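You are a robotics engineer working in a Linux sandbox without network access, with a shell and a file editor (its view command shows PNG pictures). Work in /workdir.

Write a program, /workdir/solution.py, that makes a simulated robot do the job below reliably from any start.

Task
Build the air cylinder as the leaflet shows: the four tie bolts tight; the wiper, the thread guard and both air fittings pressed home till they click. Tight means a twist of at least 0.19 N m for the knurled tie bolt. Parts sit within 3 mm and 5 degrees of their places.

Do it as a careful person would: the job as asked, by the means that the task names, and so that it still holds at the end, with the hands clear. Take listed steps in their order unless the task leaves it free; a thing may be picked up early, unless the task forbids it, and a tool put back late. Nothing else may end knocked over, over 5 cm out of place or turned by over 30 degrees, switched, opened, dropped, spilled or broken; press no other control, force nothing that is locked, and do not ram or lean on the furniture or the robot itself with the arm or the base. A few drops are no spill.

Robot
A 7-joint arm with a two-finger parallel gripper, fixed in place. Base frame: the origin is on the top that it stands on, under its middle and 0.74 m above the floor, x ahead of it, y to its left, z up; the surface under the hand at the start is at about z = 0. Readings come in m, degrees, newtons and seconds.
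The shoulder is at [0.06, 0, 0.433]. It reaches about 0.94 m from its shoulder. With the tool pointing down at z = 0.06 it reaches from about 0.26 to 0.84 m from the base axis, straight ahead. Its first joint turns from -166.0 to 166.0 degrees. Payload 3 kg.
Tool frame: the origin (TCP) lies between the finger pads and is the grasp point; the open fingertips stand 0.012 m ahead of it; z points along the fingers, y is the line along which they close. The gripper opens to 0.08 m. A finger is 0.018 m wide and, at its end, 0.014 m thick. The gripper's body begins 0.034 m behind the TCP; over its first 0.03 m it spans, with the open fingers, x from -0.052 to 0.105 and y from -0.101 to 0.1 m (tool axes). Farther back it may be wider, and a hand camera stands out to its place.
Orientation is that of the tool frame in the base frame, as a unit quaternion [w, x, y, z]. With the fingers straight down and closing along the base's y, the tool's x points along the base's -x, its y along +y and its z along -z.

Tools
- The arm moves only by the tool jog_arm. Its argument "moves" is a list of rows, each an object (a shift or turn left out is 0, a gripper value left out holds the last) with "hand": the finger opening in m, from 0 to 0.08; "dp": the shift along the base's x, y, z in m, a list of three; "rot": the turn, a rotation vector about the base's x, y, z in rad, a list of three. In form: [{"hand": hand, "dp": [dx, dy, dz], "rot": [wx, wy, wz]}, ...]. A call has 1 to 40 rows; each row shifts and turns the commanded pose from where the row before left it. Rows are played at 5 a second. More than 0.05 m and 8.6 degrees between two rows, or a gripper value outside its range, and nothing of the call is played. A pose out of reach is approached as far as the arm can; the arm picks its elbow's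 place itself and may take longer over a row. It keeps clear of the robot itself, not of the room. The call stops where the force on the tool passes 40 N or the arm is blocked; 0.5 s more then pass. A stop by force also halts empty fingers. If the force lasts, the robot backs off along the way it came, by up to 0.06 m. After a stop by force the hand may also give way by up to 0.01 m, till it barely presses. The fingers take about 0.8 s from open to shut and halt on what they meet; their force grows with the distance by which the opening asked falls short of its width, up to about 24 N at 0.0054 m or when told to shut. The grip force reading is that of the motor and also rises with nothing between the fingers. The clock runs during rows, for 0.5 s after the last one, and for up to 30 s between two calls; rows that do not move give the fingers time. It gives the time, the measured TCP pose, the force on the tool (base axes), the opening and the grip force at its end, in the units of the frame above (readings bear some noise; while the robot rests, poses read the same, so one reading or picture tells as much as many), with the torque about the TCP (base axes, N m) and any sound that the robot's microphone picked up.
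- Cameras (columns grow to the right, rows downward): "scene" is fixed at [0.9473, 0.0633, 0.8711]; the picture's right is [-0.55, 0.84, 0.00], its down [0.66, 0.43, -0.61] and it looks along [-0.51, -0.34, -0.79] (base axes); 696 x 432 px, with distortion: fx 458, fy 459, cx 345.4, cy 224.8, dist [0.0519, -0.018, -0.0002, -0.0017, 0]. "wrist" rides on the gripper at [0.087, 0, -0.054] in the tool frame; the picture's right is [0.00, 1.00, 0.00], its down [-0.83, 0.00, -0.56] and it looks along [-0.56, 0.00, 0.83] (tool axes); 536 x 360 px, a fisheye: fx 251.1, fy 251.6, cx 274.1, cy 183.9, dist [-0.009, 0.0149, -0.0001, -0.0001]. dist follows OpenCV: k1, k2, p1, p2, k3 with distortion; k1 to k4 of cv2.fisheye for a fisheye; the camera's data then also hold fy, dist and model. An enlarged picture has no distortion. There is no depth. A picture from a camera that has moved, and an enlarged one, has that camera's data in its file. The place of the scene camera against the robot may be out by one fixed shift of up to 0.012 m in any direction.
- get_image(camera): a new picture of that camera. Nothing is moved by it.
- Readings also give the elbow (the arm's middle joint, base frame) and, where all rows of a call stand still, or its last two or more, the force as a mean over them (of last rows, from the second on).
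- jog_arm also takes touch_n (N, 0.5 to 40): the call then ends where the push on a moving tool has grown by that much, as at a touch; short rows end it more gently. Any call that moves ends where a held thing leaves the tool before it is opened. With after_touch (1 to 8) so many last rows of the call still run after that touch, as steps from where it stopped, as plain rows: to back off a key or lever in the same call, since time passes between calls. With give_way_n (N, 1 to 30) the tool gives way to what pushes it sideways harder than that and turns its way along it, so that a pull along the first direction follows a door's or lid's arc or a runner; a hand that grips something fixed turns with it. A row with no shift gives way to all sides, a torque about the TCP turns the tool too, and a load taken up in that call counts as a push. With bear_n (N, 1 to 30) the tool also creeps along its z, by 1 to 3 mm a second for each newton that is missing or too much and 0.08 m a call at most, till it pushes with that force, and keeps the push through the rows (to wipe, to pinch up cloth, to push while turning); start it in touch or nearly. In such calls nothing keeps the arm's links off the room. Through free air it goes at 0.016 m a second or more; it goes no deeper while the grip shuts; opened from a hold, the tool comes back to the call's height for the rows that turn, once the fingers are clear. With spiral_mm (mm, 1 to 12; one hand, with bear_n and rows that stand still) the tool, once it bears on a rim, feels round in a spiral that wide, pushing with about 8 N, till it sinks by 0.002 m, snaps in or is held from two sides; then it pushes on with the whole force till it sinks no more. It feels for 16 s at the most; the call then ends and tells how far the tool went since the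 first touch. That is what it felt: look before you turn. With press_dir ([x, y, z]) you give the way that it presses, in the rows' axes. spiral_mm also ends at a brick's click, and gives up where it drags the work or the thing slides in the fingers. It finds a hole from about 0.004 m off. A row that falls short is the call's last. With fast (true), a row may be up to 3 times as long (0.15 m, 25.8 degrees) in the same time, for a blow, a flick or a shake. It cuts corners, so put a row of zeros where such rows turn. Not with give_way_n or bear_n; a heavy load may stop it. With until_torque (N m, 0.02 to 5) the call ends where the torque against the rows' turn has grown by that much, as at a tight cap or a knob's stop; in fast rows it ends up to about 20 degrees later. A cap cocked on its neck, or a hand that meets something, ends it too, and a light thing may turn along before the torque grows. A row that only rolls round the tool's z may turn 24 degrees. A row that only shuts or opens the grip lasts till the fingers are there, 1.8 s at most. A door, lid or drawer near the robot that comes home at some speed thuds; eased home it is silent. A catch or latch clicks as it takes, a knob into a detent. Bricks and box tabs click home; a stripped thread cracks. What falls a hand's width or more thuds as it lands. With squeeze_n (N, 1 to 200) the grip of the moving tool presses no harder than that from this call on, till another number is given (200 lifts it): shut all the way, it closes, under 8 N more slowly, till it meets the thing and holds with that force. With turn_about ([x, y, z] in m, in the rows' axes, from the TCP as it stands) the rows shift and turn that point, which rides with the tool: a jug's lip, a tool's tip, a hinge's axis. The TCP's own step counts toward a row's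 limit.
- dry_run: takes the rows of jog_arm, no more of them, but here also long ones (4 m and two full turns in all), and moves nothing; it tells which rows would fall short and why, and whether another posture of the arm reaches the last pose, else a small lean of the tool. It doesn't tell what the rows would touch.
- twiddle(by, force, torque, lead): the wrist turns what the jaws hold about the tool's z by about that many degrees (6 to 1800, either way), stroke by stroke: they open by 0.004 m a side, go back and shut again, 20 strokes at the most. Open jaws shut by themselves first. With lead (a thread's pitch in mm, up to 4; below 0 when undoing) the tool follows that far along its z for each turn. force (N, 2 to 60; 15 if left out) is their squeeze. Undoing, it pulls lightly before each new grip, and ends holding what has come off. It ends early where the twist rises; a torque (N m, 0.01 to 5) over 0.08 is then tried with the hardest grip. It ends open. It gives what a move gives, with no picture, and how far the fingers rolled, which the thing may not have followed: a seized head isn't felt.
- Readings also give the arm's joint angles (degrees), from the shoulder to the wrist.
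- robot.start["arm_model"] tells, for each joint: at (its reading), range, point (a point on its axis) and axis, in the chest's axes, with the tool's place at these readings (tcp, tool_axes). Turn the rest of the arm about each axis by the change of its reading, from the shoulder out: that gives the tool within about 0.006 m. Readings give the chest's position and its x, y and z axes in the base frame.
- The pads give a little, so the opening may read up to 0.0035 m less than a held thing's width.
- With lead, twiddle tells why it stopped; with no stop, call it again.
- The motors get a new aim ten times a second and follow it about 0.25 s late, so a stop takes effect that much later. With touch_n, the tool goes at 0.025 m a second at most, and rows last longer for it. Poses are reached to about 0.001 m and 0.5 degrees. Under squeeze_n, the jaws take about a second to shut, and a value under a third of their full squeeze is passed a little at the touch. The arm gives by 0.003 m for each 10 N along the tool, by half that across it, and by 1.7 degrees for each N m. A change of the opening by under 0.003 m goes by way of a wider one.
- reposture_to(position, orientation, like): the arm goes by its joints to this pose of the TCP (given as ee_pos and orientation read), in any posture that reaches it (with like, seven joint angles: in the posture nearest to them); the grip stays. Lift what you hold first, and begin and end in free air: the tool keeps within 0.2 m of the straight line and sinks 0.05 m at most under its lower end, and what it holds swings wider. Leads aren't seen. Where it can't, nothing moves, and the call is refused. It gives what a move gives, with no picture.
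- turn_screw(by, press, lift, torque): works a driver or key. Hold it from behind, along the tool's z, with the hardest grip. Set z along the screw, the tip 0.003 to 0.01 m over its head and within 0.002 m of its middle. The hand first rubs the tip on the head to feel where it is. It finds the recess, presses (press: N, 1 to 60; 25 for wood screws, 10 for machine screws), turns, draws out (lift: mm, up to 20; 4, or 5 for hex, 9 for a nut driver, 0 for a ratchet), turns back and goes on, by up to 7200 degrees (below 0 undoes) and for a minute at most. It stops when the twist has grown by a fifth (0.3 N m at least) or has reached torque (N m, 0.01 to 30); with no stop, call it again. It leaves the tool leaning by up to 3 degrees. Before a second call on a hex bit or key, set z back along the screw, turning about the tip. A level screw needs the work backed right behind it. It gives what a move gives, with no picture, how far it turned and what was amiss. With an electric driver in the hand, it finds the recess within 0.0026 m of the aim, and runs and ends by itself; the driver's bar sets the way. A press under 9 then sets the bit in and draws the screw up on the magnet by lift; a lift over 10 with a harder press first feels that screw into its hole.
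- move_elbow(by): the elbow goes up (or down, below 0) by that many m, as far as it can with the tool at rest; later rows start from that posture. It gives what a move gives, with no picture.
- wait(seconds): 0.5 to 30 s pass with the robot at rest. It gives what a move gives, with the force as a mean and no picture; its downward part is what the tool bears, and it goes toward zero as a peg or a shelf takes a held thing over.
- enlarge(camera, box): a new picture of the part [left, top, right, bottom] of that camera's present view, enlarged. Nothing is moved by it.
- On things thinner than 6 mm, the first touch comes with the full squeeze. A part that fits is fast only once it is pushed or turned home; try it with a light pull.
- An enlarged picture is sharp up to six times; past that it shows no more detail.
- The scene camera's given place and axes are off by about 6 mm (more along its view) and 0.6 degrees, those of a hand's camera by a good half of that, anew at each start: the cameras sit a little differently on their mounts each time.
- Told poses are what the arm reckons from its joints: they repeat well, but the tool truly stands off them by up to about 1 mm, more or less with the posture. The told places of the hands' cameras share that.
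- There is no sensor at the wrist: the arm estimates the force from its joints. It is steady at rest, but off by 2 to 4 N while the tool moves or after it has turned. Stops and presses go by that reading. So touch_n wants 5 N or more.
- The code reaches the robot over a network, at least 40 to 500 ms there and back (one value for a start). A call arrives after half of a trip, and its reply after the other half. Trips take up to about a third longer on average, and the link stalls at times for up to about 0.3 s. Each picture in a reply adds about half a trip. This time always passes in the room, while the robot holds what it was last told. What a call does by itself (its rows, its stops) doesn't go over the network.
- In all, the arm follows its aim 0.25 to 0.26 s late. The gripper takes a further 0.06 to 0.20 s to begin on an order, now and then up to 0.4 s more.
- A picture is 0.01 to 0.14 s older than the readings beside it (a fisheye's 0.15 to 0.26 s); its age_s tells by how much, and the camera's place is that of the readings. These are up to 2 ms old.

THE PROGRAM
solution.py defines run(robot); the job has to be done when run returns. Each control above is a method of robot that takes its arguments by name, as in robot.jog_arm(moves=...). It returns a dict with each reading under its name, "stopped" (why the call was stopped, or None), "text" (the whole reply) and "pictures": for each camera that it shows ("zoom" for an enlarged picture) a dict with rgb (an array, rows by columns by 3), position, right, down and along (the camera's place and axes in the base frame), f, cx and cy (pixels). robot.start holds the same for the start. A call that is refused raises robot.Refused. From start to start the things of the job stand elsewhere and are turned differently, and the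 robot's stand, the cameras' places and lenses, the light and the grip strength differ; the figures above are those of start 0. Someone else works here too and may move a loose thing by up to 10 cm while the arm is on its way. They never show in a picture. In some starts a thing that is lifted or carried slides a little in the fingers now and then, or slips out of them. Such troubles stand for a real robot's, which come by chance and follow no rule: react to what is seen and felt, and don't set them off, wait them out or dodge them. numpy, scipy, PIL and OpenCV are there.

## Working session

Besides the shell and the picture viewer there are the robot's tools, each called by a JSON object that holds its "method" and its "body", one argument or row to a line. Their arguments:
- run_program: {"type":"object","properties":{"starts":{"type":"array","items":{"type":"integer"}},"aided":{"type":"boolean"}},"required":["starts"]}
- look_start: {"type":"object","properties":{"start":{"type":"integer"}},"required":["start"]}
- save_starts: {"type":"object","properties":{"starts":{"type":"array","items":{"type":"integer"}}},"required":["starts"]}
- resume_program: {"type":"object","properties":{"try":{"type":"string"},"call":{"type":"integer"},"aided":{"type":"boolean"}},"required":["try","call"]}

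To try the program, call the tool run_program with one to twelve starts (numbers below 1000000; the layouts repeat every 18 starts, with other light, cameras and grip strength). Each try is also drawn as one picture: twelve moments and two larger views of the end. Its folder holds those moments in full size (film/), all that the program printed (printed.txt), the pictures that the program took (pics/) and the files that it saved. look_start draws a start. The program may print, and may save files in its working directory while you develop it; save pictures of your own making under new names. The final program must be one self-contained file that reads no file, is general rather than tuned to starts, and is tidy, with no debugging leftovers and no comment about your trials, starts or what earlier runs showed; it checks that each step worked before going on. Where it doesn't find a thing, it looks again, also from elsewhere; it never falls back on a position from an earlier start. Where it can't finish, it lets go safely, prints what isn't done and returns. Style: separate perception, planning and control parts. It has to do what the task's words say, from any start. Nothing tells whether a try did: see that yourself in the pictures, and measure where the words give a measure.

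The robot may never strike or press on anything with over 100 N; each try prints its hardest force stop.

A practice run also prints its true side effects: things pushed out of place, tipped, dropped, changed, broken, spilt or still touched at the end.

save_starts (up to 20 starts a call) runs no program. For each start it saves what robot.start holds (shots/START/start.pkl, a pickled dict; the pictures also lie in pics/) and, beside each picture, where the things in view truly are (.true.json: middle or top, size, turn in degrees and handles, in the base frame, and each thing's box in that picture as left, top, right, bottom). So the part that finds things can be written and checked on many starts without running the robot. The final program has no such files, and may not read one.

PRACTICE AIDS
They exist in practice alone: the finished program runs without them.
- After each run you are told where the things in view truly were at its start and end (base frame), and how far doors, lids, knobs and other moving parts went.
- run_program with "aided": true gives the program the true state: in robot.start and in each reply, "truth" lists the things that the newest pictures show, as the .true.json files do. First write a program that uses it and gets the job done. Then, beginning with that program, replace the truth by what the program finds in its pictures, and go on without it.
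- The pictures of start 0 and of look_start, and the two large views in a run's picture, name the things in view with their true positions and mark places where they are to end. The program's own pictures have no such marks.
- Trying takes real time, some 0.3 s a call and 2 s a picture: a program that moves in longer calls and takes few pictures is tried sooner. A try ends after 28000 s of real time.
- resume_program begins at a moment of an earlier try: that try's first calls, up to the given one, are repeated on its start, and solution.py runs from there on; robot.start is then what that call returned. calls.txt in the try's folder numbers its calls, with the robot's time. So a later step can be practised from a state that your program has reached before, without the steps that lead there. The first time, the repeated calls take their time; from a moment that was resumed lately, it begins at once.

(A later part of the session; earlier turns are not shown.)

```bash
cd /workdir; cat src/c_parts.py; cat src/f_bench.py; cat dev/dbg.py; cat dev/lg.sh dev/sum.sh dev/by.py
```

```text
BOLT_HOLES = ((34, 34), (-34, -34), (34, -34), (-34, 34))
PORT = (62, 0)
END_CAP = [(44, 16), (44, 39), (39, 44), (-39, 44), (-44, 39), (-44, -39), (-39, -44), (39, -44), (44, -39),
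           (44, -16), (80, -16), (80, 16)]


@dataclass(eq=False)
class Kind:
    """A kind of thing. Its own frame has its origin at the foot of its upright axis."""
    name: str
    shape: Shape
    colour: str = None
    face: tuple = (0, 0)  # radius and height (mm) of a circle on the face by which it is known
    level: float = 0.0  # the height (m) of its foot where it is laid out
    symmetry: int = 0  # the turn that leaves its looks the same; 0 for any
    sunk: bool = False  # whether it is laid out in a hole of the block
    reversible: bool = False

    def handier(self, hold):
        """A reversible part's top is whichever end is nearer to the hand."""
        return self.shape.flipped(hold) if self.reversible and hold[2, 2] > 0 else hold


BASE = Kind("base", Shape(
    Prism(END_CAP, 10, 36),
    bores=[*(drilling(hole, 3.25, 0.95, 36, 15) for hole in BOLT_HOLES), drilling(PORT, 5.15, 0.95, 36, 15),
           drilling((0, 0), 28.8, 1, 36, 27)]), "blue", (36, 36), symmetry=360)
STOP = Kind("yellow end stop", Shape(tube(15, 0, 14, 1.1)), "yellow", (10, 14), reversible=True)
SEAL = Kind("barrel seal", Shape(tube(28.2, 22, 4.4, 0.75)), "black", (25, 4.4), level=0.010, reversible=True)
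ROD = Kind("piston rod", Shape(Lathe(
    [(0, 0), (23.2, 0), (24.7, 1.5), (24.7, 3.4), (24.7, 6.6), (24.7, 13.4), (24.7, 16.6), (24.7, 18.5), (23.2, 20),
     (8, 20), (8, 134.1), (6.8, 135.3), (5.8, 135.3), (5.8, 148.5), (4.8, 149.5), (0, 149.5)])), "grey", (17, 20))
SENSOR_RING = Kind("sensor ring", Shape(tube(21, 8.3, 9, 1)), "green", (15, 9), reversible=True)
SPACER = Kind("stroke spacer", Shape(tube(13, 8.3, 18, 1)), "white", (10.7, 18), reversible=True)
BUMPER = Kind("bumper ring", Shape(tube(16, 8.3, 10, 1)), "orange", (12, 10), reversible=True)
BARREL = Kind("cylinder barrel", Shape(tube(28.5, 25.1, 90, 0.85)), "grey", (26.8, 90), reversible=True)
HEAD = Kind("cylinder head", Shape(
    Prism(END_CAP, 7, 25), Lathe([(0, 0), (23.8, 0), (24.8, 1), (24.8, 7.5), (18, 7.5), (18, 25), (18, 40), (17, 41), (0, 41)]),
    bores=[*(drilling(hole, 3.45, 1.2, 25, 6) for hole in BOLT_HOLES), drilling(PORT, 5.15, 0.95, 25, 10),
           drilling((0, 0), 11.15, 1, 41, -1)]), "blue", (32, 25), symmetry=360)
BOLT_THREAD = (2.9, 18.5)
BOLT = Kind("tie bolt", Shape(Lathe(
    [(0, 0), (2.2, 0), (2.9, 0.7), BOLT_THREAD, (2.9, 115), (6.3, 115), (6.3, 129), (12.4, 129), (12.4, 145), (0, 145)])),
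    "black", (8, 145), level=0.005, sunk=True)
BUSH = Kind("bronze rod bush", Shape(Lathe(
    [(8.25, 0), (10, 0), (11, 1), (11, 20), (15, 20), (15, 27.4), (14.4, 28), (8.85, 28), (8.25, 27.4)])),
    "bronze", (11.7, 28))
WIPER = Kind("rod wiper", Shape(Lathe(
    [(18.3, 0), (21.45, 0), (22, 0.55), (22, 17.15), (21.15, 18), (9.15, 18), (8.5, 17.35), (8.5, 15), (18.3, 15)])),
    "black", (15, 18))
GUARD = Kind("red thread guard", Shape(Lathe(
    [(0, 16), (6, 16), (6, 0), (8.8, 0), (9.5, 0.7), (9.5, 18.4), (7.9, 20), (0, 20)])), "red", (5, 20))
FITTING = Shape(Lathe(
    [(2.9, 0), (4.2, 0), (5, 0.8), (5, 11), (8.5, 11), (8.5, 23), (8.5, 31), (7.5, 32), (3.8, 32), (2.9, 31.1)]))
YELLOW_FITTING = Kind("yellow air fitting", FITTING, "yellow", (5.7, 32), level=0.029, sunk=True)
GREEN_FITTING = Kind("green air fitting", FITTING, "green", (5.7, 32), level=0.029, sunk=True)

FIXTURE = Kind("fixture", Shape(box(-64, 89, -94, 94, 0, 10), box(-12, 12, 44, 75, 10, 24), box(-12, 12, -75, -44, 10, 24)))
BLOCK = Kind("bolt block", Shape(box(-115, 115, -50, 50, 0, 40)), "wood", (20, 40), symmetry=180)
SEAL_REST = Kind("seal rest", Shape(box(-40, 40, -20, 20, 0, 3), box(-40, 40, 12, 20, 3, 10), box(-40, 40, -20, -12, 3, 10)),
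                 "white", (10, 10), symmetry=180)
LEAFLET = Kind("leaflet", Shape(box(-303, 0, -215, 215, -2, 0)))
LEAFLET_LEAN = 60
WALL = Kind("wall", Shape(box(-1, 0, -450, 450, 0, 700)))
STAND = Kind("robot's stand", Shape(
    box(-205, 147, -127, 217, 66, 101), Lathe([(0, 100), (30, 100), (30, 800), (0, 800)], (-160, 180)),
    Lathe([(0, 100), (106, 100), (106, 130), (106, 155), (106, 180), (106, 205), (88, 290), (88, 350), (75, 420), (0, 420)],
          (60, 0)), grain=12))
FINGER = Shape(box(-9.7, 9.7, 0, 15.5, -7, 12.7), box(-11.5, 11.5, 0, 22, -17, -6), box(-12, 12, 0, 27, -34, -16))
PAD_MIDDLE = (0, 0, 0.006)


@dataclass
class Step:
    """One part of the leaflet: where it goes and how it is handled. Lengths are in mm."""
    kind: Kind
    mate: Kind  # what it is aimed by
    seat: tuple  # where its foot comes to rest, in the mate's frame
    width: float  # its width where it is gripped
    grip: tuple  # the heights on it of the fingertips and of the top of the gripped stretch
    gates: tuple  # the heights over its seat at which it meets a rim
    pitches: tuple = (0,)  # leans of the hand with which it can be put in, the best first
    release: float = 0.0  # the height over its seat below which the hand cannot follow it
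    slack: float = 1.8  # how far short of that it may stop
    headroom: float = 22.0  # how far over the first rim it is aimed
    overhang: float = 0.0  # how far ahead of the pads' middle it is held
    yaw: float = 0.0
    clicks: bool = False


STEPS = (
    Step(STOP, BASE, (0, 0, 22.3), 30, (10, 14), (5,), release=4.5, slack=2.5),
    Step(SEAL, BASE, (0, 0, 27.3), 56.4, (1.7, 4.4), (9,), release=7.5, slack=2.5),
    Step(ROD, BASE, (0, 0, 36), 16, (112, 134), (0,)),
    Step(SENSOR_RING, ROD, (0, 0, 20.3), 42, (2, 9), (115.3,), release=87, slack=15),
    Step(SPACER, ROD, (0, 0, 29.5), 26, (7, 18), (106.3,), release=73, slack=15),
    Step(BUMPER, ROD, (0, 0, 47.5), 32, (2, 10), (88.3,), release=60, slack=15),
    Step(BARREL, BASE, (0, 0, 31.6), 57, (66, 90), (33.4, 24.4, 4.4), pitches=(-52, -48, -60), slack=2.2),
    Step(HEAD, BASE, (0, 0, 114.8), 36, (31, 41), (57, 7), yaw=90),
    *(Step(BOLT, HEAD, (*hole, -84.8), 24.8, (132.5, 145), (109.8, 6.2)) for hole in BOLT_HOLES),
    Step(BUSH, HEAD, (0, 0, 21), 30, (21.5, 28), (36, 20)),
    Step(WIPER, HEAD, (0, 0, 34), 44, (4, 18), (7.5,), clicks=True),
    Step(GUARD, HEAD, (0, 0, 57.1), 19, (6, 20), (13.6,), clicks=True),
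    Step(YELLOW_FITTING, HEAD, (*PORT, 14), 17, (17, 32), (11,), clicks=True),
    Step(GREEN_FITTING, BASE, (*PORT, 25), 17, (19, 32), (11,), pitches=(-57, -63, -69, -45), headroom=10, overhang=4.5, clicks=True),
)
BOLT_TRAVEL = 6.08  # mm of thread from where a bolt comes to rest in its hole to where it is tight
BOLT_PITCH = 1.0
BOLT_SINK = 0.95


HUES = {"red": (-15, 10), "orange": (10, 23), "bronze": (23, 34), "yellow": (34, 65), "green": (100, 170),
        "blue": (190, 230), "wood": (12, 45)}
SHADES = {"black": (0, 0.8), "grey": (0.6, 9), "white": (1.15, 9)}
CLEAR_FIT, FAIR_FIT = 0.6, 0.45


@dataclass(eq=False)
class Thing:
    kind: Kind
    pose: np.ndarray = None
    support: float = 0.0  # how well it was seen there; 0 when it has since been missed
    loose: bool = True
    astray: bool = False  # whether it may lie otherwise than it was laid out
    run: float = 0.0  # how far (mm) a bolt has been turned down its thread

    @property
    def body(self):
        return self.kind.shape, self.pose

    @property
    def middle(self):
        return apply(self.pose, self.kind.shape.middle)


class Bench:
    """What is known of the things on the bench, and how views add to it."""

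    def __init__(self):
        self.base, self.fixture, self.leaflet, self.wall = (Thing(kind, loose=False) for kind in (BASE, FIXTURE, LEAFLET, WALL))
        self.parts = [Thing(step.kind) for step in STEPS]
        self.things = [Thing(STAND, np.eye(4), loose=False), self.base, self.fixture, self.leaflet, self.wall,
                       Thing(BLOCK), *self.parts, Thing(SEAL_REST)]
        self.table_colour = np.ones(3)

    def thing(self, kind):
        return next(thing for thing in self.things if thing.kind is kind)

    def bodies(self, *without):
        return [thing.body for thing in self.things if thing.pose is not None and thing not in without]

    def floor(self, *without):
        """The height above which no loose thing is met, wherever it may have been put."""
        tops = [thing.kind.level + thing.kind.shape.height for thing in self.things if thing.loose and thing not in without]
        return max(tops) + 0.025

    def settle(self):
        """Things that have gone astray and are not yet found are taken to have fallen straight down."""
        for thing in self.parts:
            if thing.astray and not thing.support and thing.pose is not None:
                thing.pose = raised(thing.pose, -apply(thing.pose, thing.kind.shape.cloud)[:, 2].min())

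    def set_base(self, pose):
        self.base.pose = self.fixture.pose = pose
        self.set_leaflet(pose @ frame(turn("y", LEAFLET_LEAN), (-0.2, 0, 0)))

    def set_leaflet(self, pose):
        """The leaflet stands before a wall, so the arm stays on this side of it."""
        self.leaflet.pose = pose
        behind = apply(inverse(self.base.pose), pose[:3, 3])[0] - 0.21
        self.wall.pose = self.base.pose @ frame(None, (behind, 0, 0))

    def has_colour(self, view, kind, pose):
        around = np.linspace(0, 2 * np.pi, 24, endpoint=False)
        radius, height = kind.face
        points = np.c_[radius * np.cos(around), radius * np.sin(around), height + 0 * around] * MM
        colour = np.median(view.colours(apply(pose, points)), axis=0) / self.table_colour
        hue, saturation, value = cv2.cvtColor(np.float32([[colour]]), cv2.COLOR_RGB2HSV)[0, 0]
        if kind.colour in HUES:
            low, high = HUES[kind.colour]
            return saturation > 0.22 and (hue - low) % 360 <= high - low
        low, high = SHADES[kind.colour]
        return saturation * min(value, 1) < 0.2 and low <= value <= high

    def fit(self, view, thing, pose, reach=0.0):
        """The thing's pose near the given one, standing on the same level."""
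        kind, others = thing.kind, self.bodies(thing)
        if reach:
            pose = slide(view, kind.shape, pose, reach, blockers=others).pose
        lean = 0.15 if kind is BOLT else 0
        freedom = freedom_of((0.004, 0.004, 0.0004), (lean, lean, 2 if kind.symmetry or thing.astray else 0))
        return refine([view], kind.shape, pose, freedom, others, (0, 0, kind.face[1] * MM), (3, 2, 1.5, 1))

    def find_base(self, view):
        self.table_colour = np.median(view.rgb[::4, ::4].reshape(-1, 3), axis=0)
        fits = [fit_base(view, pose) for pose in Overhead(view).search(BASE, 3)]
        fits = [fit for fit in fits if fit.support * fit.share > CLEAR_FIT]
        fits = [fit for fit in fits if slide(view, FIXTURE.shape, fit.pose, 0.003, blockers=[(BASE.shape, fit.pose)]).support > FAIR_FIT]
        if not fits:
            return False
        best = max(fits, key=lambda fit: fit.support * fit.share)
        self.set_base(frame(turn("z", heading(best.pose)), (*best.pose[:2, 3], 0.0)))
        return True

    def find_leaflet(self, view):
        guess = self.leaflet.pose
        poses = [nudged(guess, (*guess[:3, 1] * aside, 0, 0, np.radians(yaw))) for aside in (-0.09, 0.09) for yaw in range(-10, 11)]
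        best = max((slide(view, LEAFLET.shape, pose, 0.09) for pose in poses), key=lambda fit: fit.support)
        best = refine([view], LEAFLET.shape, best.pose, freedom_of((0.01, 0.01, 0.003), (1, 1, 2)), windows=(6, 4, 3, 2, 1))
        if best.support > FAIR_FIT:
            self.set_leaflet(best.pose)
        return best.support > FAIR_FIT

    def notice(self, view, content=CLEAR_FIT):
        """Checks the loose things that a wide view should show, and searches it for those that are
        not known as well as content."""
        loose = [thing for thing in self.things if thing.loose]
        for thing in loose:
            if thing.support and view.covers(view.project(thing.middle), 20):
                fit = self.fit(view, thing, thing.pose, 0.004)
                if fit.share > 0.7 and fit.support < 0.38:
                    thing.support = 0.0
        upright = [thing for thing in loose if not thing.astray]
        wanted = dict.fromkeys(thing.kind for thing in upright if thing.support < content)
        overhead = Overhead(view) if wanted else None
        for kind in wanted:
            alike = [thing for thing in upright if thing.kind is kind]
            for pose in overhead.search(kind, 4 + 2 * len(alike)):
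                if self.has_colour(view, kind, pose):
                    self.consider(view, alike, pose)

    def consider(self, view, alike, pose):
        """Takes the pose for one of several like things, if it is better founded than what is known."""
        def is_there(other):
            return other.pose is not None and norm(other.pose[:3, 3] - pose[:3, 3]) < 0.02

        thing = min(alike, key=lambda other: (not is_there(other), other.support))
        fit = self.fit(view, thing, pose)
        support = fit.support * min(fit.share / 0.75, 1.0)
        rivals = [other.support if other.loose else 1.0 for other in (self.base, *self.parts) if is_there(other)]
        if support > max(thing.support, FAIR_FIT, *rivals):
            thing.pose, thing.support = at_height(fit.pose, pose[2, 3]), support

    def search_astray(self, view, thing):
        """Fits of a thing that may lie any way up, and on other things too; the best first."""
        kind, fits = thing.kind, []
        known = [other for other in (self.leaflet, *self.parts) if other is not thing and (other.support or not other.loose)]
        overhead = Overhead(view, [other.body for other in known])
        rests = [rest for rest in kind.shape.rests if not (kind.reversible and tilt(rest) > 135)]
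        for rest, level in itertools.product(rests, (0.004, 0.038)):
            for pose in overhead.search_resting(kind, raised(rest, level), 6):
                middle = apply(pose, kind.shape.middle)
                rise = self.ground_level(middle) - level
                pose = shifted(pose, (view.eye - middle) * rise / (view.eye - middle)[2])
                if abs(rise) < 0.012 and self.has_colour(view, kind, pose @ frame(None, (0, 0, -1.5 * MM))):
                    fits.append(self.fit(view, thing, pose, 0.002))
        return sorted((fit for fit in fits if fit.support > 0.4 and fit.share > 0.4), key=lambda fit: -fit.evidence)

    def ground_level(self, point):
        """The height of the surface that a thing would lie on there."""
        for thing in (self.thing(BLOCK), self.base, self.fixture):
            shape = thing.kind.shape
            if thing.pose is not None and shape.solids[0].area.contains(*apply(inverse(thing.pose), point)[:2] / MM):
                return shape.solids[0].top * MM
        return 0.0


def triangulate(views, shape, pose, others):
    """The pose in all six freedoms, from two views, of a shape that the first one shows at pose."""
    sight = unit(apply(pose, shape.middle) - views[0].eye)
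    axis = unit(np.cross(sight, pose[:3, 2]))
    poses = [nudged(pose, np.r_[0, 0, 0, axis * np.radians(angle)], shape.middle) for angle in range(-20, 21, 4)]
    guess = max((slide(views[1], shape, pose, 0.02, sight[None], others) for pose in poses), key=lambda fit: fit.support)
    freedom = freedom_of((0.004, 0.004, 0.004), (4, 4, 4))
    fits = [refine(views, shape, start, freedom, others, shape.middle, (6, 4, 3, 2, 1.5, 1)) for start in (pose, guess.pose)]
    return max(fits, key=lambda fit: fit.evidence)


def fit_base(view, pose):
    freedom = freedom_of((0.01, 0.01, 0.01), (1, 1, 2))
    return refine([view], BASE.shape, pose, freedom, pivot=(0, 0, BASE.shape.height), windows=(5, 4, 3, 2, 1.5, 1, 1))


def fit_held(view, shape, hold, others, swivel):
    """The pose of a held shape that was at hold in the tool's frame, and may since have slid
    between the pads and turned between them by up to swivel."""
    pose, axes = view.tool @ hold, view.tool[:3, :3]
    pivot = apply(inverse(hold), PAD_MIDDLE)
    freedom = freedom_of((0.002, 0.0005, 0.002), (0.7, 3, 1), axes)
    best = Fit(pose)
    for angle in sorted(range(-swivel, swivel + 1, 6), key=abs):
        guess = nudged(pose, np.r_[0, 0, 0, np.radians(angle) * axes[:, 1]], pivot)
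        guess = slide(view, shape, guess, 0.006 if angle else 0.003, axes.T[[0, 2]], others).pose
        fit = refine([view], shape, guess, freedom, others, pivot, (8, 5, 3, 2, 1.5, 1))
        best = max(best, fit, key=lambda fit: fit.support)
        if best.support > CLEAR_FIT:
            break
    return best


def fit_thread(view, pose):
    """A held bolt's lean toward the camera hardly shows in its outline, so it is read from where
    the dark shank gives way to the bright thread. Returns the corrected pose, or None."""
    across, knob = view.tool[:3, 1], apply(inverse(pose) @ view.tool, PAD_MIDDLE) * UP
    facing, (radius, height) = heading(inverse(pose) @ view.tool), BOLT_THREAD
    arc = np.array([turn("z", facing + aside) @ (radius, 0, height) for aside in range(-40, 41, 10)]) * MM
    poses = [nudged(pose, np.r_[0, 0, 0, angle * across], knob) for angle in np.radians(np.arange(-15, 20, 0.05))]
    red = view.sample(view.rgb, view.project([apply(leant, arc) for leant in poses]))[..., 0].mean(1)
    rise = 12 * ndimage.gaussian_filter1d(np.log(red + 10), 4, order=1)
    steps = np.flatnonzero((rise > 0.14) & (rise == ndimage.maximum_filter1d(rise, 41)))
    return poses[steps[0]] if len(steps) else None



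# ---------------- development wrapper ----------------
import pickle as _pickle, traceback as _tb
_STD={'clock','ee_pos','orientation','contact_force','mean force','moment','opening','grip_force','joint angles','elbow',"joints allow a turn about the tool's z of",'chest position','chest axes'}
_LOG=[]; _VIEWS={}; _N=[0]; _FITS=[]; _MISC={}
np.set_printoptions(suppress=True,linewidth=200,precision=2)
def dbg(*a): _LOG.append('    '+' '.join(str(x) for x in a))
class _Spy:
    def __init__(s,r): s._r=r; s.start=r.start; s.Refused=r.Refused
    def __getattr__(s,name):
        f=getattr(s._r,name)
        def call(**kw):
            _N[0]+=1
            try: r=f(**kw)
            except s.Refused as e:
                _LOG.append(f'{_N[0]} {name} REFUSED {e}'); raise
            o={k:v for k,v in kw.items() if k not in('moves','position','orientation','like','camera')}
            if 'moves' in kw:
                o['n']=len(kw['moves']); o['dp']=(sum(np.array(m.get('dp',[0,0,0.])) for m in kw['moves'])*1000).round(1).tolist()
                for m in kw['moves']:
                    if 'hand' in m: o['hand']=round(m['hand']*1000,1)
            line=f'{_N[0]} {name} '+' '.join(f'{k}={v}' for k,v in o.items())
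            if 'ee_pos' in r:
                line+=f" -> t={r['clock']} p={(np.array(r['ee_pos'])*1000).round(1).tolist()} F={r['contact_force']} w={r['opening']*1000:.1f} g={r['grip_force']}"+(f" M={r['moment']}" if _MISC.get('M') else '')+(f" q={np.round(r['joint angles']).astype(int).tolist()}" if name in('reposture_to','twiddle') else '')
                ex=[l for l in r['text'].splitlines() if l.split(':')[0] not in _STD and not l.startswith('truth')]
                if r.get('stopped'): line+=f" STOPPED<{r['stopped']}>"
                if ex: line+=' | '+' | '.join(ex)
            if 'truth' in r: _MISC.setdefault('truth',{})[_N[0]]=r['truth']
            _LOG.append(line); return r
        return call
_take=Camera.take
def _t(s,*a,**k):
    v=_take(s,*a,**k); v.n=_N[0]; _VIEWS[v.n]=dict(tool=v.tool,mount=s.mount,opening=a[1]); _MISC['mount']=s.mount; return v
Camera.take=_t
_refine=refine
_NAMES={id(v.shape):k for k,v in list(globals().items()) if isinstance(v,Kind)}
def refine(views,shape,pose,*a,**k):
    f=_refine(views,shape,pose,*a,**k); _FITS.append((views[0].n,_NAMES.get(id(shape)),f.pose,f.support,f.share)); return f
_run=run
def run(robot):
    try: _run(_Spy(robot))
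    except Exception: print(_tb.format_exc()[-1500:]); _LOG.append(_tb.format_exc())
    finally:
        open('log.txt','w').write('\n'.join(_LOG)+'\n'); _pickle.dump(dict(views=_VIEWS,fits=_FITS,**_MISC),open('dbg.pkl','wb'))
def _snap(j):
    return dict(n=_N[0],things=[(t.pose,t.support,t.loose) for t in j.bench.things],more=[(t.astray,t.run) for t in j.bench.things],colour=j.bench.table_colour,
                camera={k:v for k,v in j.camera.__dict__.items() if k!='robot'},kin=dict(j.arm.kinematics.__dict__),
                arm={k:v for k,v in j.arm.__dict__.items() if k not in('robot','kinematics','reply')})
def _restore(robot,S):
    j=Job.__new__(Job); j.bench=Bench(); j.held=j.hold=None
    for t,(p,s,l) in zip(j.bench.things,S['things']): t.pose,t.support,t.loose=p,s,l
    j.bench.table_colour=S['colour']; j.spoilt=[]; j.tightened=False; j.target=np.eye(4)
    for t,m in zip(j.bench.things,S.get('more',())): t.astray,t.run=m
    j.camera=Camera.__new__(Camera); j.camera.__dict__.update(S['camera'],robot=robot)
    j.arm=Arm.__new__(Arm); j.arm.__dict__.update(S['arm'],robot=robot,kinematics=Kinematics.__new__(Kinematics)); j.arm.kinematics.__dict__.update(S['kin'])
    _N[0]=S['n']; return j
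_do=Job.do
def _d(j,i):
    dbg('=====',STEPS[i].kind.name,i); _MISC.setdefault('snap',{})[i]=_pickle.dumps(_snap(j)); _do(j,i)
Job.do=_d
#!/bin/sh
# usage: lg.sh run from to
sed -n "/===== $2/,/===== $3/p" /workdir/runs/$1/log.txt | grep -v -e ' enlarge ' -e ' wait ' | sed -e 's/; the commanded pose[^|]*//g; s/stopped in row [0-9]*: the force on the tool changed by as much as was asked/TOUCH/g; s/ (the readings are from after the stop)//g; s/jog_arm/jog/; s/reposture_to /swing/; s/, /,/g; s/\(\.[0-9][0-9]\)[0-9]\+/\1/g; s/ STOPPED<[^>]*>/ !/; s/ t=[0-9.]*//; s/ g=[-0-9.]*//' | cut -c1-${4:-260}
#!/bin/sh
grep -v '^[0-9]' /workdir/runs/$1/log.txt | sed 's/\(\.[0-9][0-9]\)[0-9]\+/\1/g; s/  */ /g; s/\[ /[/g; s/ \]/]/g' | sed -n "/${2:-.}/,/${3:-zzz}/p" | tr '\n' ';' | sed 's/=====/\n/g'; echo
import pickle,sys,re
run=sys.argv[1]
D=pickle.load(open(f'runs/{run}/dbg.pkl','rb')); ev=[]
for l in open(f'runs/{run}/log.txt'):
    if ' twiddle ' in l: ev.append((int(l.split()[0]),re.sub(r'(\.\d)\d+',r'\1',re.sub(r' torque.*?t=| F=.*?g=[\d.]*|\| stopped.*| at the wrist| to the torque asked for','  ',l.strip()))))
last={}
for n,T in D['truth'].items():
    for t in T:
        if 'tie bolt' in t['name'] and t['centre'][2]>.09 and t['centre'][2]<.11:
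            k=tuple(round(c/.02) for c in t['centre'][:2]); v=(t['yaw'],t['centre'][2])
            if last.get(k)!=v: ev.append((n+.5,f'      {t["centre"]} {t["yaw"]}')); last[k]=v
for n,l in sorted(ev): print(l,end='\n' if n%1 else '')
```

```bash
cd /workdir; ls runs/017_start90 | head; grep -n "twiddle" runs/017_start90/log.txt | cut -c1-330 | head -30
```

```text
calls.txt
dbg.pkl
film
film.png
log.txt
pics
printed.txt
solution.py
382:295 twiddle by=1800.0 torque=0.25 lead=1.0 -> t=583.8 p=[396.0, -364.4, 171.4] F=[-2.5, -0.8, -0.1] w=37.8 g=0.0 q=[-2, 28, -41, 135, 38, 29, 117] | fingers rolled: 960.0 | strokes: 6
385:297 twiddle by=1120.8000000000002 torque=0.25 lead=1.0 -> t=647.5 p=[395.7, -364.4, 168.1] F=[1.3, -1.0, 0.6] w=37.8 g=0.1 q=[-1, 29, -42, 135, 42, 29, 115] | fingers rolled: 900.0 | strokes: 6
388:299 twiddle by=220.80000000000018 torque=0.25 lead=1.0 -> t=676.2 p=[396.1, -364.5, 168.8] F=[2.3, 1.2, -1.6] w=37.8 g=0.1 q=[-26, 22, -18, 137, 17, 24, -7] | fingers rolled: 221.0 | strokes: 3
396:305 twiddle by=1800.0 torque=0.25 lead=1.0 -> t=750.4 p=[463.7, -296.2, 171.6] F=[-4.5, -2.1, 3.0] w=38.1 g=0.1 q=[8, 28, -40, 134, 36, 29, 118] | fingers rolled: 1120.0 | strokes: 7
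399:307 twiddle by=1032.8000000000002 torque=0.25 lead=1.0 -> t=813.7 p=[464.2, -296.2, 169.5] F=[0.4, -1.3, -0.6] w=38.1 g=0.1 q=[8, 28, -40, 134, 38, 30, 118] | fingers rolled: 900.0 | strokes: 6
402:309 twiddle by=132.80000000000018 torque=0.25 lead=1.0 -> t=839.0 p=[463.7, -296.1, 168.0] F=[0.0, 0.3, 0.7] w=38.1 g=0.1 q=[0, 25, -32, 135, 31, 26, 75] | fingers rolled: 133.0 | strokes: 3
410:315 twiddle by=215.80000000000015 torque=0.25 lead=1.0 -> t=873.5 p=[396.1, -364.3, 168.5] F=[3.4, 0.4, -0.8] w=38.1 g=0.1 q=[-42, 20, -5, 138, 5, 22, -27] STOPPED<the twist at the wrist rose to the torque asked for> | fingers rolled: 96.0 | strokes: 3 | stopped: the twist at the wrist rose to the torque asked for
418:321 twiddle by=143.8000000000001 torque=0.25 lead=1.0 -> t=901.0 p=[463.0, -296.2, 170.9] F=[-5.3, -1.5, 2.8] w=39.0 g=0.2 q=[-4, 24, -29, 136, 27, 26, 63] | fingers rolled: 144.0 | strokes: 3
427:327 twiddle by=107.99999999999994 torque=0.25 lead=1.0 -> t=925.5 p=[464.2, -296.2, 170.4] F=[-0.2, -0.3, -0.1] w=38.1 g=0.0 q=[2, 26, -34, 135, 34, 27, 118] | fingers rolled: 108.0 | strokes: 2
```

```bash
cd /workdir; python3 dev/by.py 017_start90 | cut -c1-230; cat runs/017_start90/printed.txt | sort | uniq -c
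```

```text
      [0.397, -0.363, 0.106] -152.0
      [0.396, -0.364, 0.103] -151.0
      [0.464, -0.296, 0.103] -148.0
      [0.396, -0.296, 0.103] -92.0
      [0.464, -0.364, 0.103] -121.0
295 twiddle by=1800.0  583.8 p=[396.0, -364.4, 171.4]   q=[-2, 28, -41, 135, 38, 29, 117] | fingers rolled: 960.0 | strokes: 6      [0.396, -0.364, 0.1] -26.0
297 twiddle by=1120.8  647.5 p=[395.7, -364.4, 168.1]   q=[-1, 29, -42, 135, 42, 29, 115] | fingers rolled: 900.0 | strokes: 6      [0.396, -0.364, 0.098] 154.0
299 twiddle by=220.8  676.2 p=[396.1, -364.5, 168.8]   q=[-26, 22, -18, 137, 17, 24, -7] | fingers rolled: 221.0 | strokes: 3      [0.396, -0.364, 0.097] -67.0
305 twiddle by=1800.0  750.4 p=[463.7, -296.2, 171.6]   q=[8, 28, -40, 134, 36, 29, 118] | fingers rolled: 1120.0 | strokes: 7      [0.464, -0.296, 0.1] 172.0
307 twiddle by=1032.8  813.7 p=[464.2, -296.2, 169.5]   q=[8, 28, -40, 134, 38, 30, 118] | fingers rolled: 900.0 | strokes: 6      [0.464, -0.296, 0.097] -9.0
309 twiddle by=132.8  839.0 p=[463.7, -296.1, 168.0]   q=[0, 25, -32, 135, 31, 26, 75] | fingers rolled: 133.0 | strokes: 3      [0.464, -0.296, 0.097] -143.0
315 twiddle by=215.8  873.5 p=[396.1, -364.3, 168.5]   q=[-42, 20, -5, 138, 5, 22, -27] STOPPED<the twist   rose  > | fingers rolled: 96.0 | strokes: 3         [0.396, -0.364, 0.097] 177.0
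321 twiddle by=143.8  901.0 p=[463.0, -296.2, 170.9]   q=[-4, 24, -29, 136, 27, 26, 63] | fingers rolled: 144.0 | strokes: 3      [0.464, -0.296, 0.097] -168.0
327 twiddle by=107.9  925.5 p=[464.2, -296.2, 170.4]   q=[2, 26, -34, 135, 34, 27, 118] | fingers rolled: 108.0 | strokes: 2      [0.464, -0.296, 0.097] -169.0
      1 Not fitted: bronze rod bush, rod wiper, red thread guard, yellow air fitting, green air fitting; the tie bolts are not all tight.
     10 tightening a tie bolt: a bolt is out of the hand's reach
      2 tightening a tie bolt: it is not tight yet
```

```bash
cd /workdir; cat src/h_plan.py src/i_grasp.py
```

```text
@dataclass
class Stance:
    pose: np.ndarray
    joints: np.ndarray
    strain: float = 0.0  # how awkward and cramped it is


CONTORTED = 200  # the strain of a posture with the elbow far aside or the forearm rolled over


def box_gap(points, boxes):
    """The least distance of points from boxes (n, 3, 2), by the axis along which it is widest."""
    gaps = np.maximum(boxes[:, None, :, 0] - points, points - boxes[:, None, :, 1])
    return float(gaps.max(-1).min(initial=1.0))


def box_corners(boxes):
    return np.array([corner for sides in boxes for corner in itertools.product(*sides)])


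class Space:
    """The room that obstacles leave to the arm, for one opening of the hand and one load."""

    BODY = np.array([[(-22, 21), (-101, 101), (-46, -33)], [(-23, 26), (-102, 104), (-78, -46)],
                     [(-23, 35), (-102, 104), (-125, -78)], [(-52, -22), (-17, 17), (-82, -43)],
                     [(76, 98), (-14, 14), (-66, -45)], [(76, 110), (-14, 14), (-82, -55)],
                     [(26, 85), (-10, 10), (-98, -66)], [(-44, 46), (-44, 44), (-210, -100)],
                     [(-35, 35), (-90, 0), (-155, -112)]]) * MM
    BODY_CORNERS = box_corners(BODY)
    BODY_MARGIN = 0.003
    FREE_AIR = 0.02
    EASY_REACH = 0.5

    def __init__(self, kinematics, obstacles, opening, load=None):
        self.kinematics, self.load = kinematics, load
        self.points = np.vstack([apply(pose, shape.cloud) for shape, pose in obstacles])
        self.tree = spatial.cKDTree(self.points, balanced_tree=False)
        self.fingers = np.array([[(-wide, wide), sorted((side * opening / 2 / MM, side * (opening / 2 / MM + thick))), span]
                                 for wide, thick, span in ((9, 15, (-6, 12)), (10, 21, (-17, -6)), (11, 26, (-34, -17)))
                                 for side in (-1, 1)]) * MM
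        if load:
            self.load_box = np.c_[load[0].low, load[0].high][None] * MM

    def stance(self, pose):
        """The least strained stance at pose in which the arm's links are clear, or None."""
        postures, best = self.kinematics.postures(pose), Stance(pose, None, 2.2 * CONTORTED)
        swivel, roll = np.abs(postures[:, [2, 4]].T)
        strains = swivel * (1 + swivel / 90) + roll / 3 + np.maximum(15 - self.kinematics.slack(postures), 0) ** 2
        strains += CONTORTED * ((swivel > 45) | (roll > np.clip(40 + 2 * postures[:, 5], 40, 135)))
        while strains.min(initial=best.strain) < best.strain:
            joints = postures[np.argmin(strains)]
            gap = self.arm_gap(joints) / MM
            strain = strains.min() + 3 * max(20 - gap, 0)
            if gap > 4 and strain < best.strain:
                best = Stance(pose, joints, strain)
            strains[np.abs(postures - joints).max(1) < 12] = np.inf
        return None if best.joints is None else best

    def beside(self, stance, shift):
        """The stance that a straight shift leads to, or None if it is out of reach or the links are not clear."""
        pose = shifted(stance.pose, shift)
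        joints = self.kinematics.track(pose, stance.joints)
        if joints is None or self.arm_gap(joints) < min(self.arm_gap(stance.joints) - 4 * MM, 0):
            return None
        return Stance(pose, joints, stance.strain)

    def lowest(self, pose):
        corners = [self.BODY_CORNERS, box_corners(self.fingers[:2])]
        if self.load:
            corners.append(apply(self.load[1], box_corners(self.load_box)))
        return float(apply(pose, np.vstack(corners))[:, 2].min())

    def hand_gap(self, pose):
        """The clearance of the hand; its body has to keep farther off than its fingers."""
        local = apply(inverse(pose), self.points)
        local = local[np.all(np.abs(local - (0.02, 0, -0.1)) < 0.18, axis=1)]
        gap = min(box_gap(local, self.BODY), apply(pose, self.BODY_CORNERS)[:, 2].min()) - self.BODY_MARGIN
        return min(gap, box_gap(local, self.fingers))

    def arm_gap(self, joints):
        tool, points, axes = self.kinematics.forward(joints)
        elbow, wrist = points[3], points[4]
        bulge = wrist + 0.075 * axes[5]
        links = ((elbow, wrist), (wrist, apply(tool, (0, 0, -0.207))), (wrist - 0.03 * axes[5], bulge),
                 (bulge, bulge + 0.2 * unit(elbow - wrist)), (elbow - 0.06 * axes[3], elbow + 0.06 * axes[3]),
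                 (points[2], points[2] - 0.06 * axes[2]))
        spine = np.linspace(*np.swapaxes(links, 0, 1), 16)
        return min(wrist[2], bulge[2], self.tree.query(spine, distance_upper_bound=0.1)[0].min()) - 0.062

    def load_gap(self, pose):
        return box_gap(apply(inverse(pose @ self.load[1]), self.points), self.load_box) if self.load else 1.0

    def gap(self, stance):
        return min(self.hand_gap(stance.pose), self.arm_gap(stance.joints), self.load_gap(stance.pose))

    def line_is_clear(self, a, b):
        """Whether a straight shift keeps its distance, or at least the distance that it starts with."""
        shift = b.pose[:3, 3] - a.pose[:3, 3]
        poses = [shifted(a.pose, share * shift) for share in np.linspace(0, 1, int(norm(shift) / 0.012) + 2)]
        for gap in (self.hand_gap, self.load_gap):
            least = min(gap(a.pose) - MM, 0.008)
            if any(gap(pose) < least for pose in poses[1:]):
                return False
        return True

    def swing_is_clear(self, a, b, floor, air):
        for joints in np.linspace(a, b, int(np.abs(b - a).max() / 4) + 3):
            pose = self.kinematics.forward(joints)[0]
            if self.lowest(pose) < floor - 0.015 or self.gap(Stance(pose, joints)) < air:
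                return False
        return True

    def way_up(self, start, floor, air=FREE_AIR):
        """Stances, joined by straight lines, from start to where hand and load are above floor
        and have that much air round them."""
        rise = max(floor - self.lowest(start.pose), air + 0.004 - self.gap(start))
        if rise < 2 * MM:
            return [start]
        point = start.pose[:3, 3]
        bearing = self.kinematics.bearing(point) + (0 if self.kinematics.distance(point) < self.EASY_REACH else 180)
        backward = tool_yaw(start.pose) + (180 if tool_pitch(start.pose) > 0 else 0)
        ways = [turn("z", way)[:, 0] for way in (*(bearing + swerve for swerve in (0, 35, -35, 70, -70)), backward)]
        options = [(0.0, rise + more, [(0.5, 0.5)]) for more in (0, 0.03, 0.06, 0.09)]
        options += [(length * way, rise, [(0.5, 0.5), (0.5, 0.08), (1, 0.3), (0, 0.4), (0, 0.8)])
                    for length in (0.02, 0.04, 0.07, 0.1, 0.14, 0.18, 0.23) for way in ways]
        for aside, lift, bends in options:
            top = self.beside(start, aside + lift * UP)
            for across, up in bends if top and self.gap(top) > air + 2 * MM else ():
                via = self.beside(start, across * aside + up * lift * UP)
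                if via and self.line_is_clear(start, via) and self.line_is_clear(via, top):
                    return [start, top] if across == up else [start, via, top]
        return None

    def route(self, start, goals, floor, air):
        """For the first goal that has them: the way up from start, the joint angles by way of which
        the arm swings over, and the way down to that goal."""
        way_out = cache(lambda height: self.way_up(start, height, air))
        for goal in goals:
            way_in = cache(lambda height: self.way_up(goal, height, air))
            for detour, height in itertools.product(((), (0,), (1,), (0, 1)), np.arange(floor, 0.3, 0.04)):
                up = way_out(height) or way_out(floor)
                down = up and way_in(floor) and (way_in(height) or way_in(floor))
                if not down:
                    break
                ends = up[-1].joints, down[-1].joints
                vias = [self.kinematics.upright(ends[end]) for end in detour]
                if all(self.swing_is_clear(a, b, floor, air) for a, b in itertools.pairwise([ends[0], *vias, ends[1]])):
                    return up, vias, down[::-1]
        return None

    def viewpoints(self, mount, point, distance, floor, joints, yaws=range(0, 360, 30)):
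        """Stances from which the camera sees point from that distance, the handiest first.
        They look down at a slant, since flat faces glare when they are seen square on."""
        options = []
        for yaw, pitch in itertools.product(yaws, (0, 15, 30)):
            sight = tool_pose((0, 0, 0), yaw, pitch + 20)[:3, 2]
            pose = tool_pose(point - distance * sight, yaw, pitch) @ frame(None, -mount[:3, 3])
            stance = self.kinematics.distance(pose[:3, 3]) > 0.3 and self.stance(raised(pose, max(floor - self.lowest(pose), 0)))
            if stance and stance.strain < CONTORTED:
                options.append((effort(joints, stance.joints) + 4 * pitch, stance))
        for _, stance in sorted(options, key=lambda option: option[0]):
            eye = apply(stance.pose, mount[:3, 3])
            if self.gap(stance) > self.FREE_AIR and not STAND.shape.hides(eye, np.array([point]))[0]:
                yield stance


def effort(a, b):
    return float(np.abs(a - b) @ (0.5, 0.5, 0.3, 0.3, 0.2, 0.2, 0.25))


PAD = np.array([(x, 0, z) for x in np.linspace(-9, 9, 19) for z in np.linspace(-5.5, 12, 18)]) * MM
PITCHES = (0, 10, -10, 18, -20, 25, 29, -30, 32, -38, -43, -48, -56)


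def grasp_pose(step, pose, yaw, pitch):
    """The tool's pose, for about that yaw and pitch, with the pads' contact centred on the part's axis."""
    shape, (tips, top) = step.kind.shape, np.array(step.grip) * MM
    ground = apply(pose, shape.cloud)[:, 2].min() + 1.2 * MM
    if tilt(pose) > 135:
        pose, tips, top = shape.flipped(pose), 1.5 * MM, shape.height - tips + 1.5 * MM
    axes, axis = tool_pose((0, 0, 0), yaw, pitch)[:3, :3], pose[:3, 2]
    axes = aligning(axes[:, 1], unit(axes[:, 1] - axis * (axis @ axes[:, 1]))) @ axes
    pad = PAD @ axes.T @ pose[:3, :3]
    contact = pad[pad[:, 2] <= pad[:, 2].min() + top - tips].mean(0) + step.overhang * MM * axes[:, 2] @ pose[:3, :3]
    tool = frame(axes, apply(pose, (-contact[0], -contact[1], tips - pad[:, 2].min())))
    return raised(tool, max(ground - apply(tool, PAD)[:, 2].min(), 0.0))


def pitch_of(hold):
    """The pitch at which the hand holds the part upright."""
    return float(np.degrees(np.arctan2(-hold[0, 2], -hold[2, 2])))


def opening_for(step):
    return min(step.width * MM + 0.014, 0.08)


def lift_for(kind):
    """How far a part has to go straight up to come free of where it is laid out."""
    return 0.008 + (BLOCK.shape.height - kind.level if kind.sunk else 0.0)


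def best_stances(space, poses, joints):
    """The stances for those (pose, cost) options that are in reach and clear, the best first."""
    stances = []
    for pose, cost in poses:
        gap = space.hand_gap(pose)
        stance = space.stance(pose) if gap > 0.3 * MM else None
        if stance:
            stance.strain += cost + max(16 - gap / MM, 0) ** 2
            stances.append(stance)
    return sorted(stances, key=lambda stance: stance.strain + effort(joints, stance.joints) / 2)


def grasps(space, step, pose, joints, pitches=PITCHES):
    """Stances that grip a part at pose; those with which it is best put in come first."""
    if 30 < tilt(pose) < 150:
        along = np.degrees(np.arctan2(pose[1, 2], pose[0, 2]))
        yaws = [(along, 0), (along + 180, 0)]
    elif step.kind.symmetry:
        yaws = [(heading(pose) + yaw, abs(wrap(2 * yaw + 180))) for yaw in range(0, 360, 15)]
    else:
        yaws = [(yaw, 0) for yaw in range(0, 360, 10)]
    options = []
    for pitch, (yaw, cost) in itertools.product({*step.pitches, *pitches}, yaws):
        tool = grasp_pose(step, pose, yaw, pitch)
        misfits = wrap(pitch_of(step.kind.handier(inverse(tool) @ pose)) - np.array(step.pitches))
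        options.append((tool, cost + min(7 * np.abs(misfits) + 25 * np.arange(len(misfits)))))
    return best_stances(space, options, joints)


def placings(space, kind, seat, hold, joints):
    """Stances that put a part, held at hold in the tool's frame, at seat; last of all those that only just fit."""
    facing = tool_yaw(seat @ inverse(hold)) - heading(seat)
    for spacing in (15, 3):
        spins = [0] if kind.symmetry else np.arange(0, 360, spacing) - facing
        yield from best_stances(space, [(seat @ frame(turn("z", spin)) @ inverse(hold), 0) for spin in spins], joints)


def free_spot(space, base, near):
    """A point on the table, well within reach, that has room all round."""
    def merit(point):
        room = np.linalg.norm((space.points - point)[:, :2], axis=1).min()
        return min(room, 0.15) - 0.5 * max(abs(space.kinematics.distance(point) - 0.48) - 0.08, 0) - 0.03 * norm(point - near)

    grid = itertools.product(np.arange(-0.12, 0.25, 0.03), np.arange(-0.45, 0.46, 0.03), [0.0])
    return max(apply(base, list(grid)), key=merit)


def set_downs(space, kind, hold, spot, joints):
    """Stances that put a held part down at spot: upright if it stands well and the hand can
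    hold it nearly so, or else on its side."""
    for wanted in (90,) if kind.sunk else (0, 90):
        options = []
        for yaw, pitch in itertools.product(range(0, 360, 30), range(-56, 41, 4)):
            tool = tool_pose(spot, yaw, pitch)
            misfit = abs(tilt(tool @ hold) - wanted)
            if misfit < (45 if wanted else 18):
                points = apply(tool @ hold, kind.shape.cloud)
                options.append((shifted(tool, spot - (*points.mean(0)[:2], points[:, 2].min())), 25 * misfit))
        yield from best_stances(space, options, joints)


def standoff(space, without, thing, grasp):
    """The stance just before a grasp, from which the hand goes straight to it; None if there is no room.
    without is the space as it would be without the thing."""
    points = apply(thing.pose, thing.kind.shape.cloud) - grasp.pose[:3, 3]
    for back in (-grasp.pose[:3, 2], UP, unit(-grasp.pose[:3, 2] * (1, 1, 0.45))):
        between = np.abs(points @ np.cross(back, grasp.pose[:3, 1])) < 0.015
        stance = space.beside(grasp, back * (0.034 + (points[between] @ back).max(initial=0)))
        if stance and space.gap(stance) > 0 and without.line_is_clear(grasp, stance):
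            return stance
    return None
```

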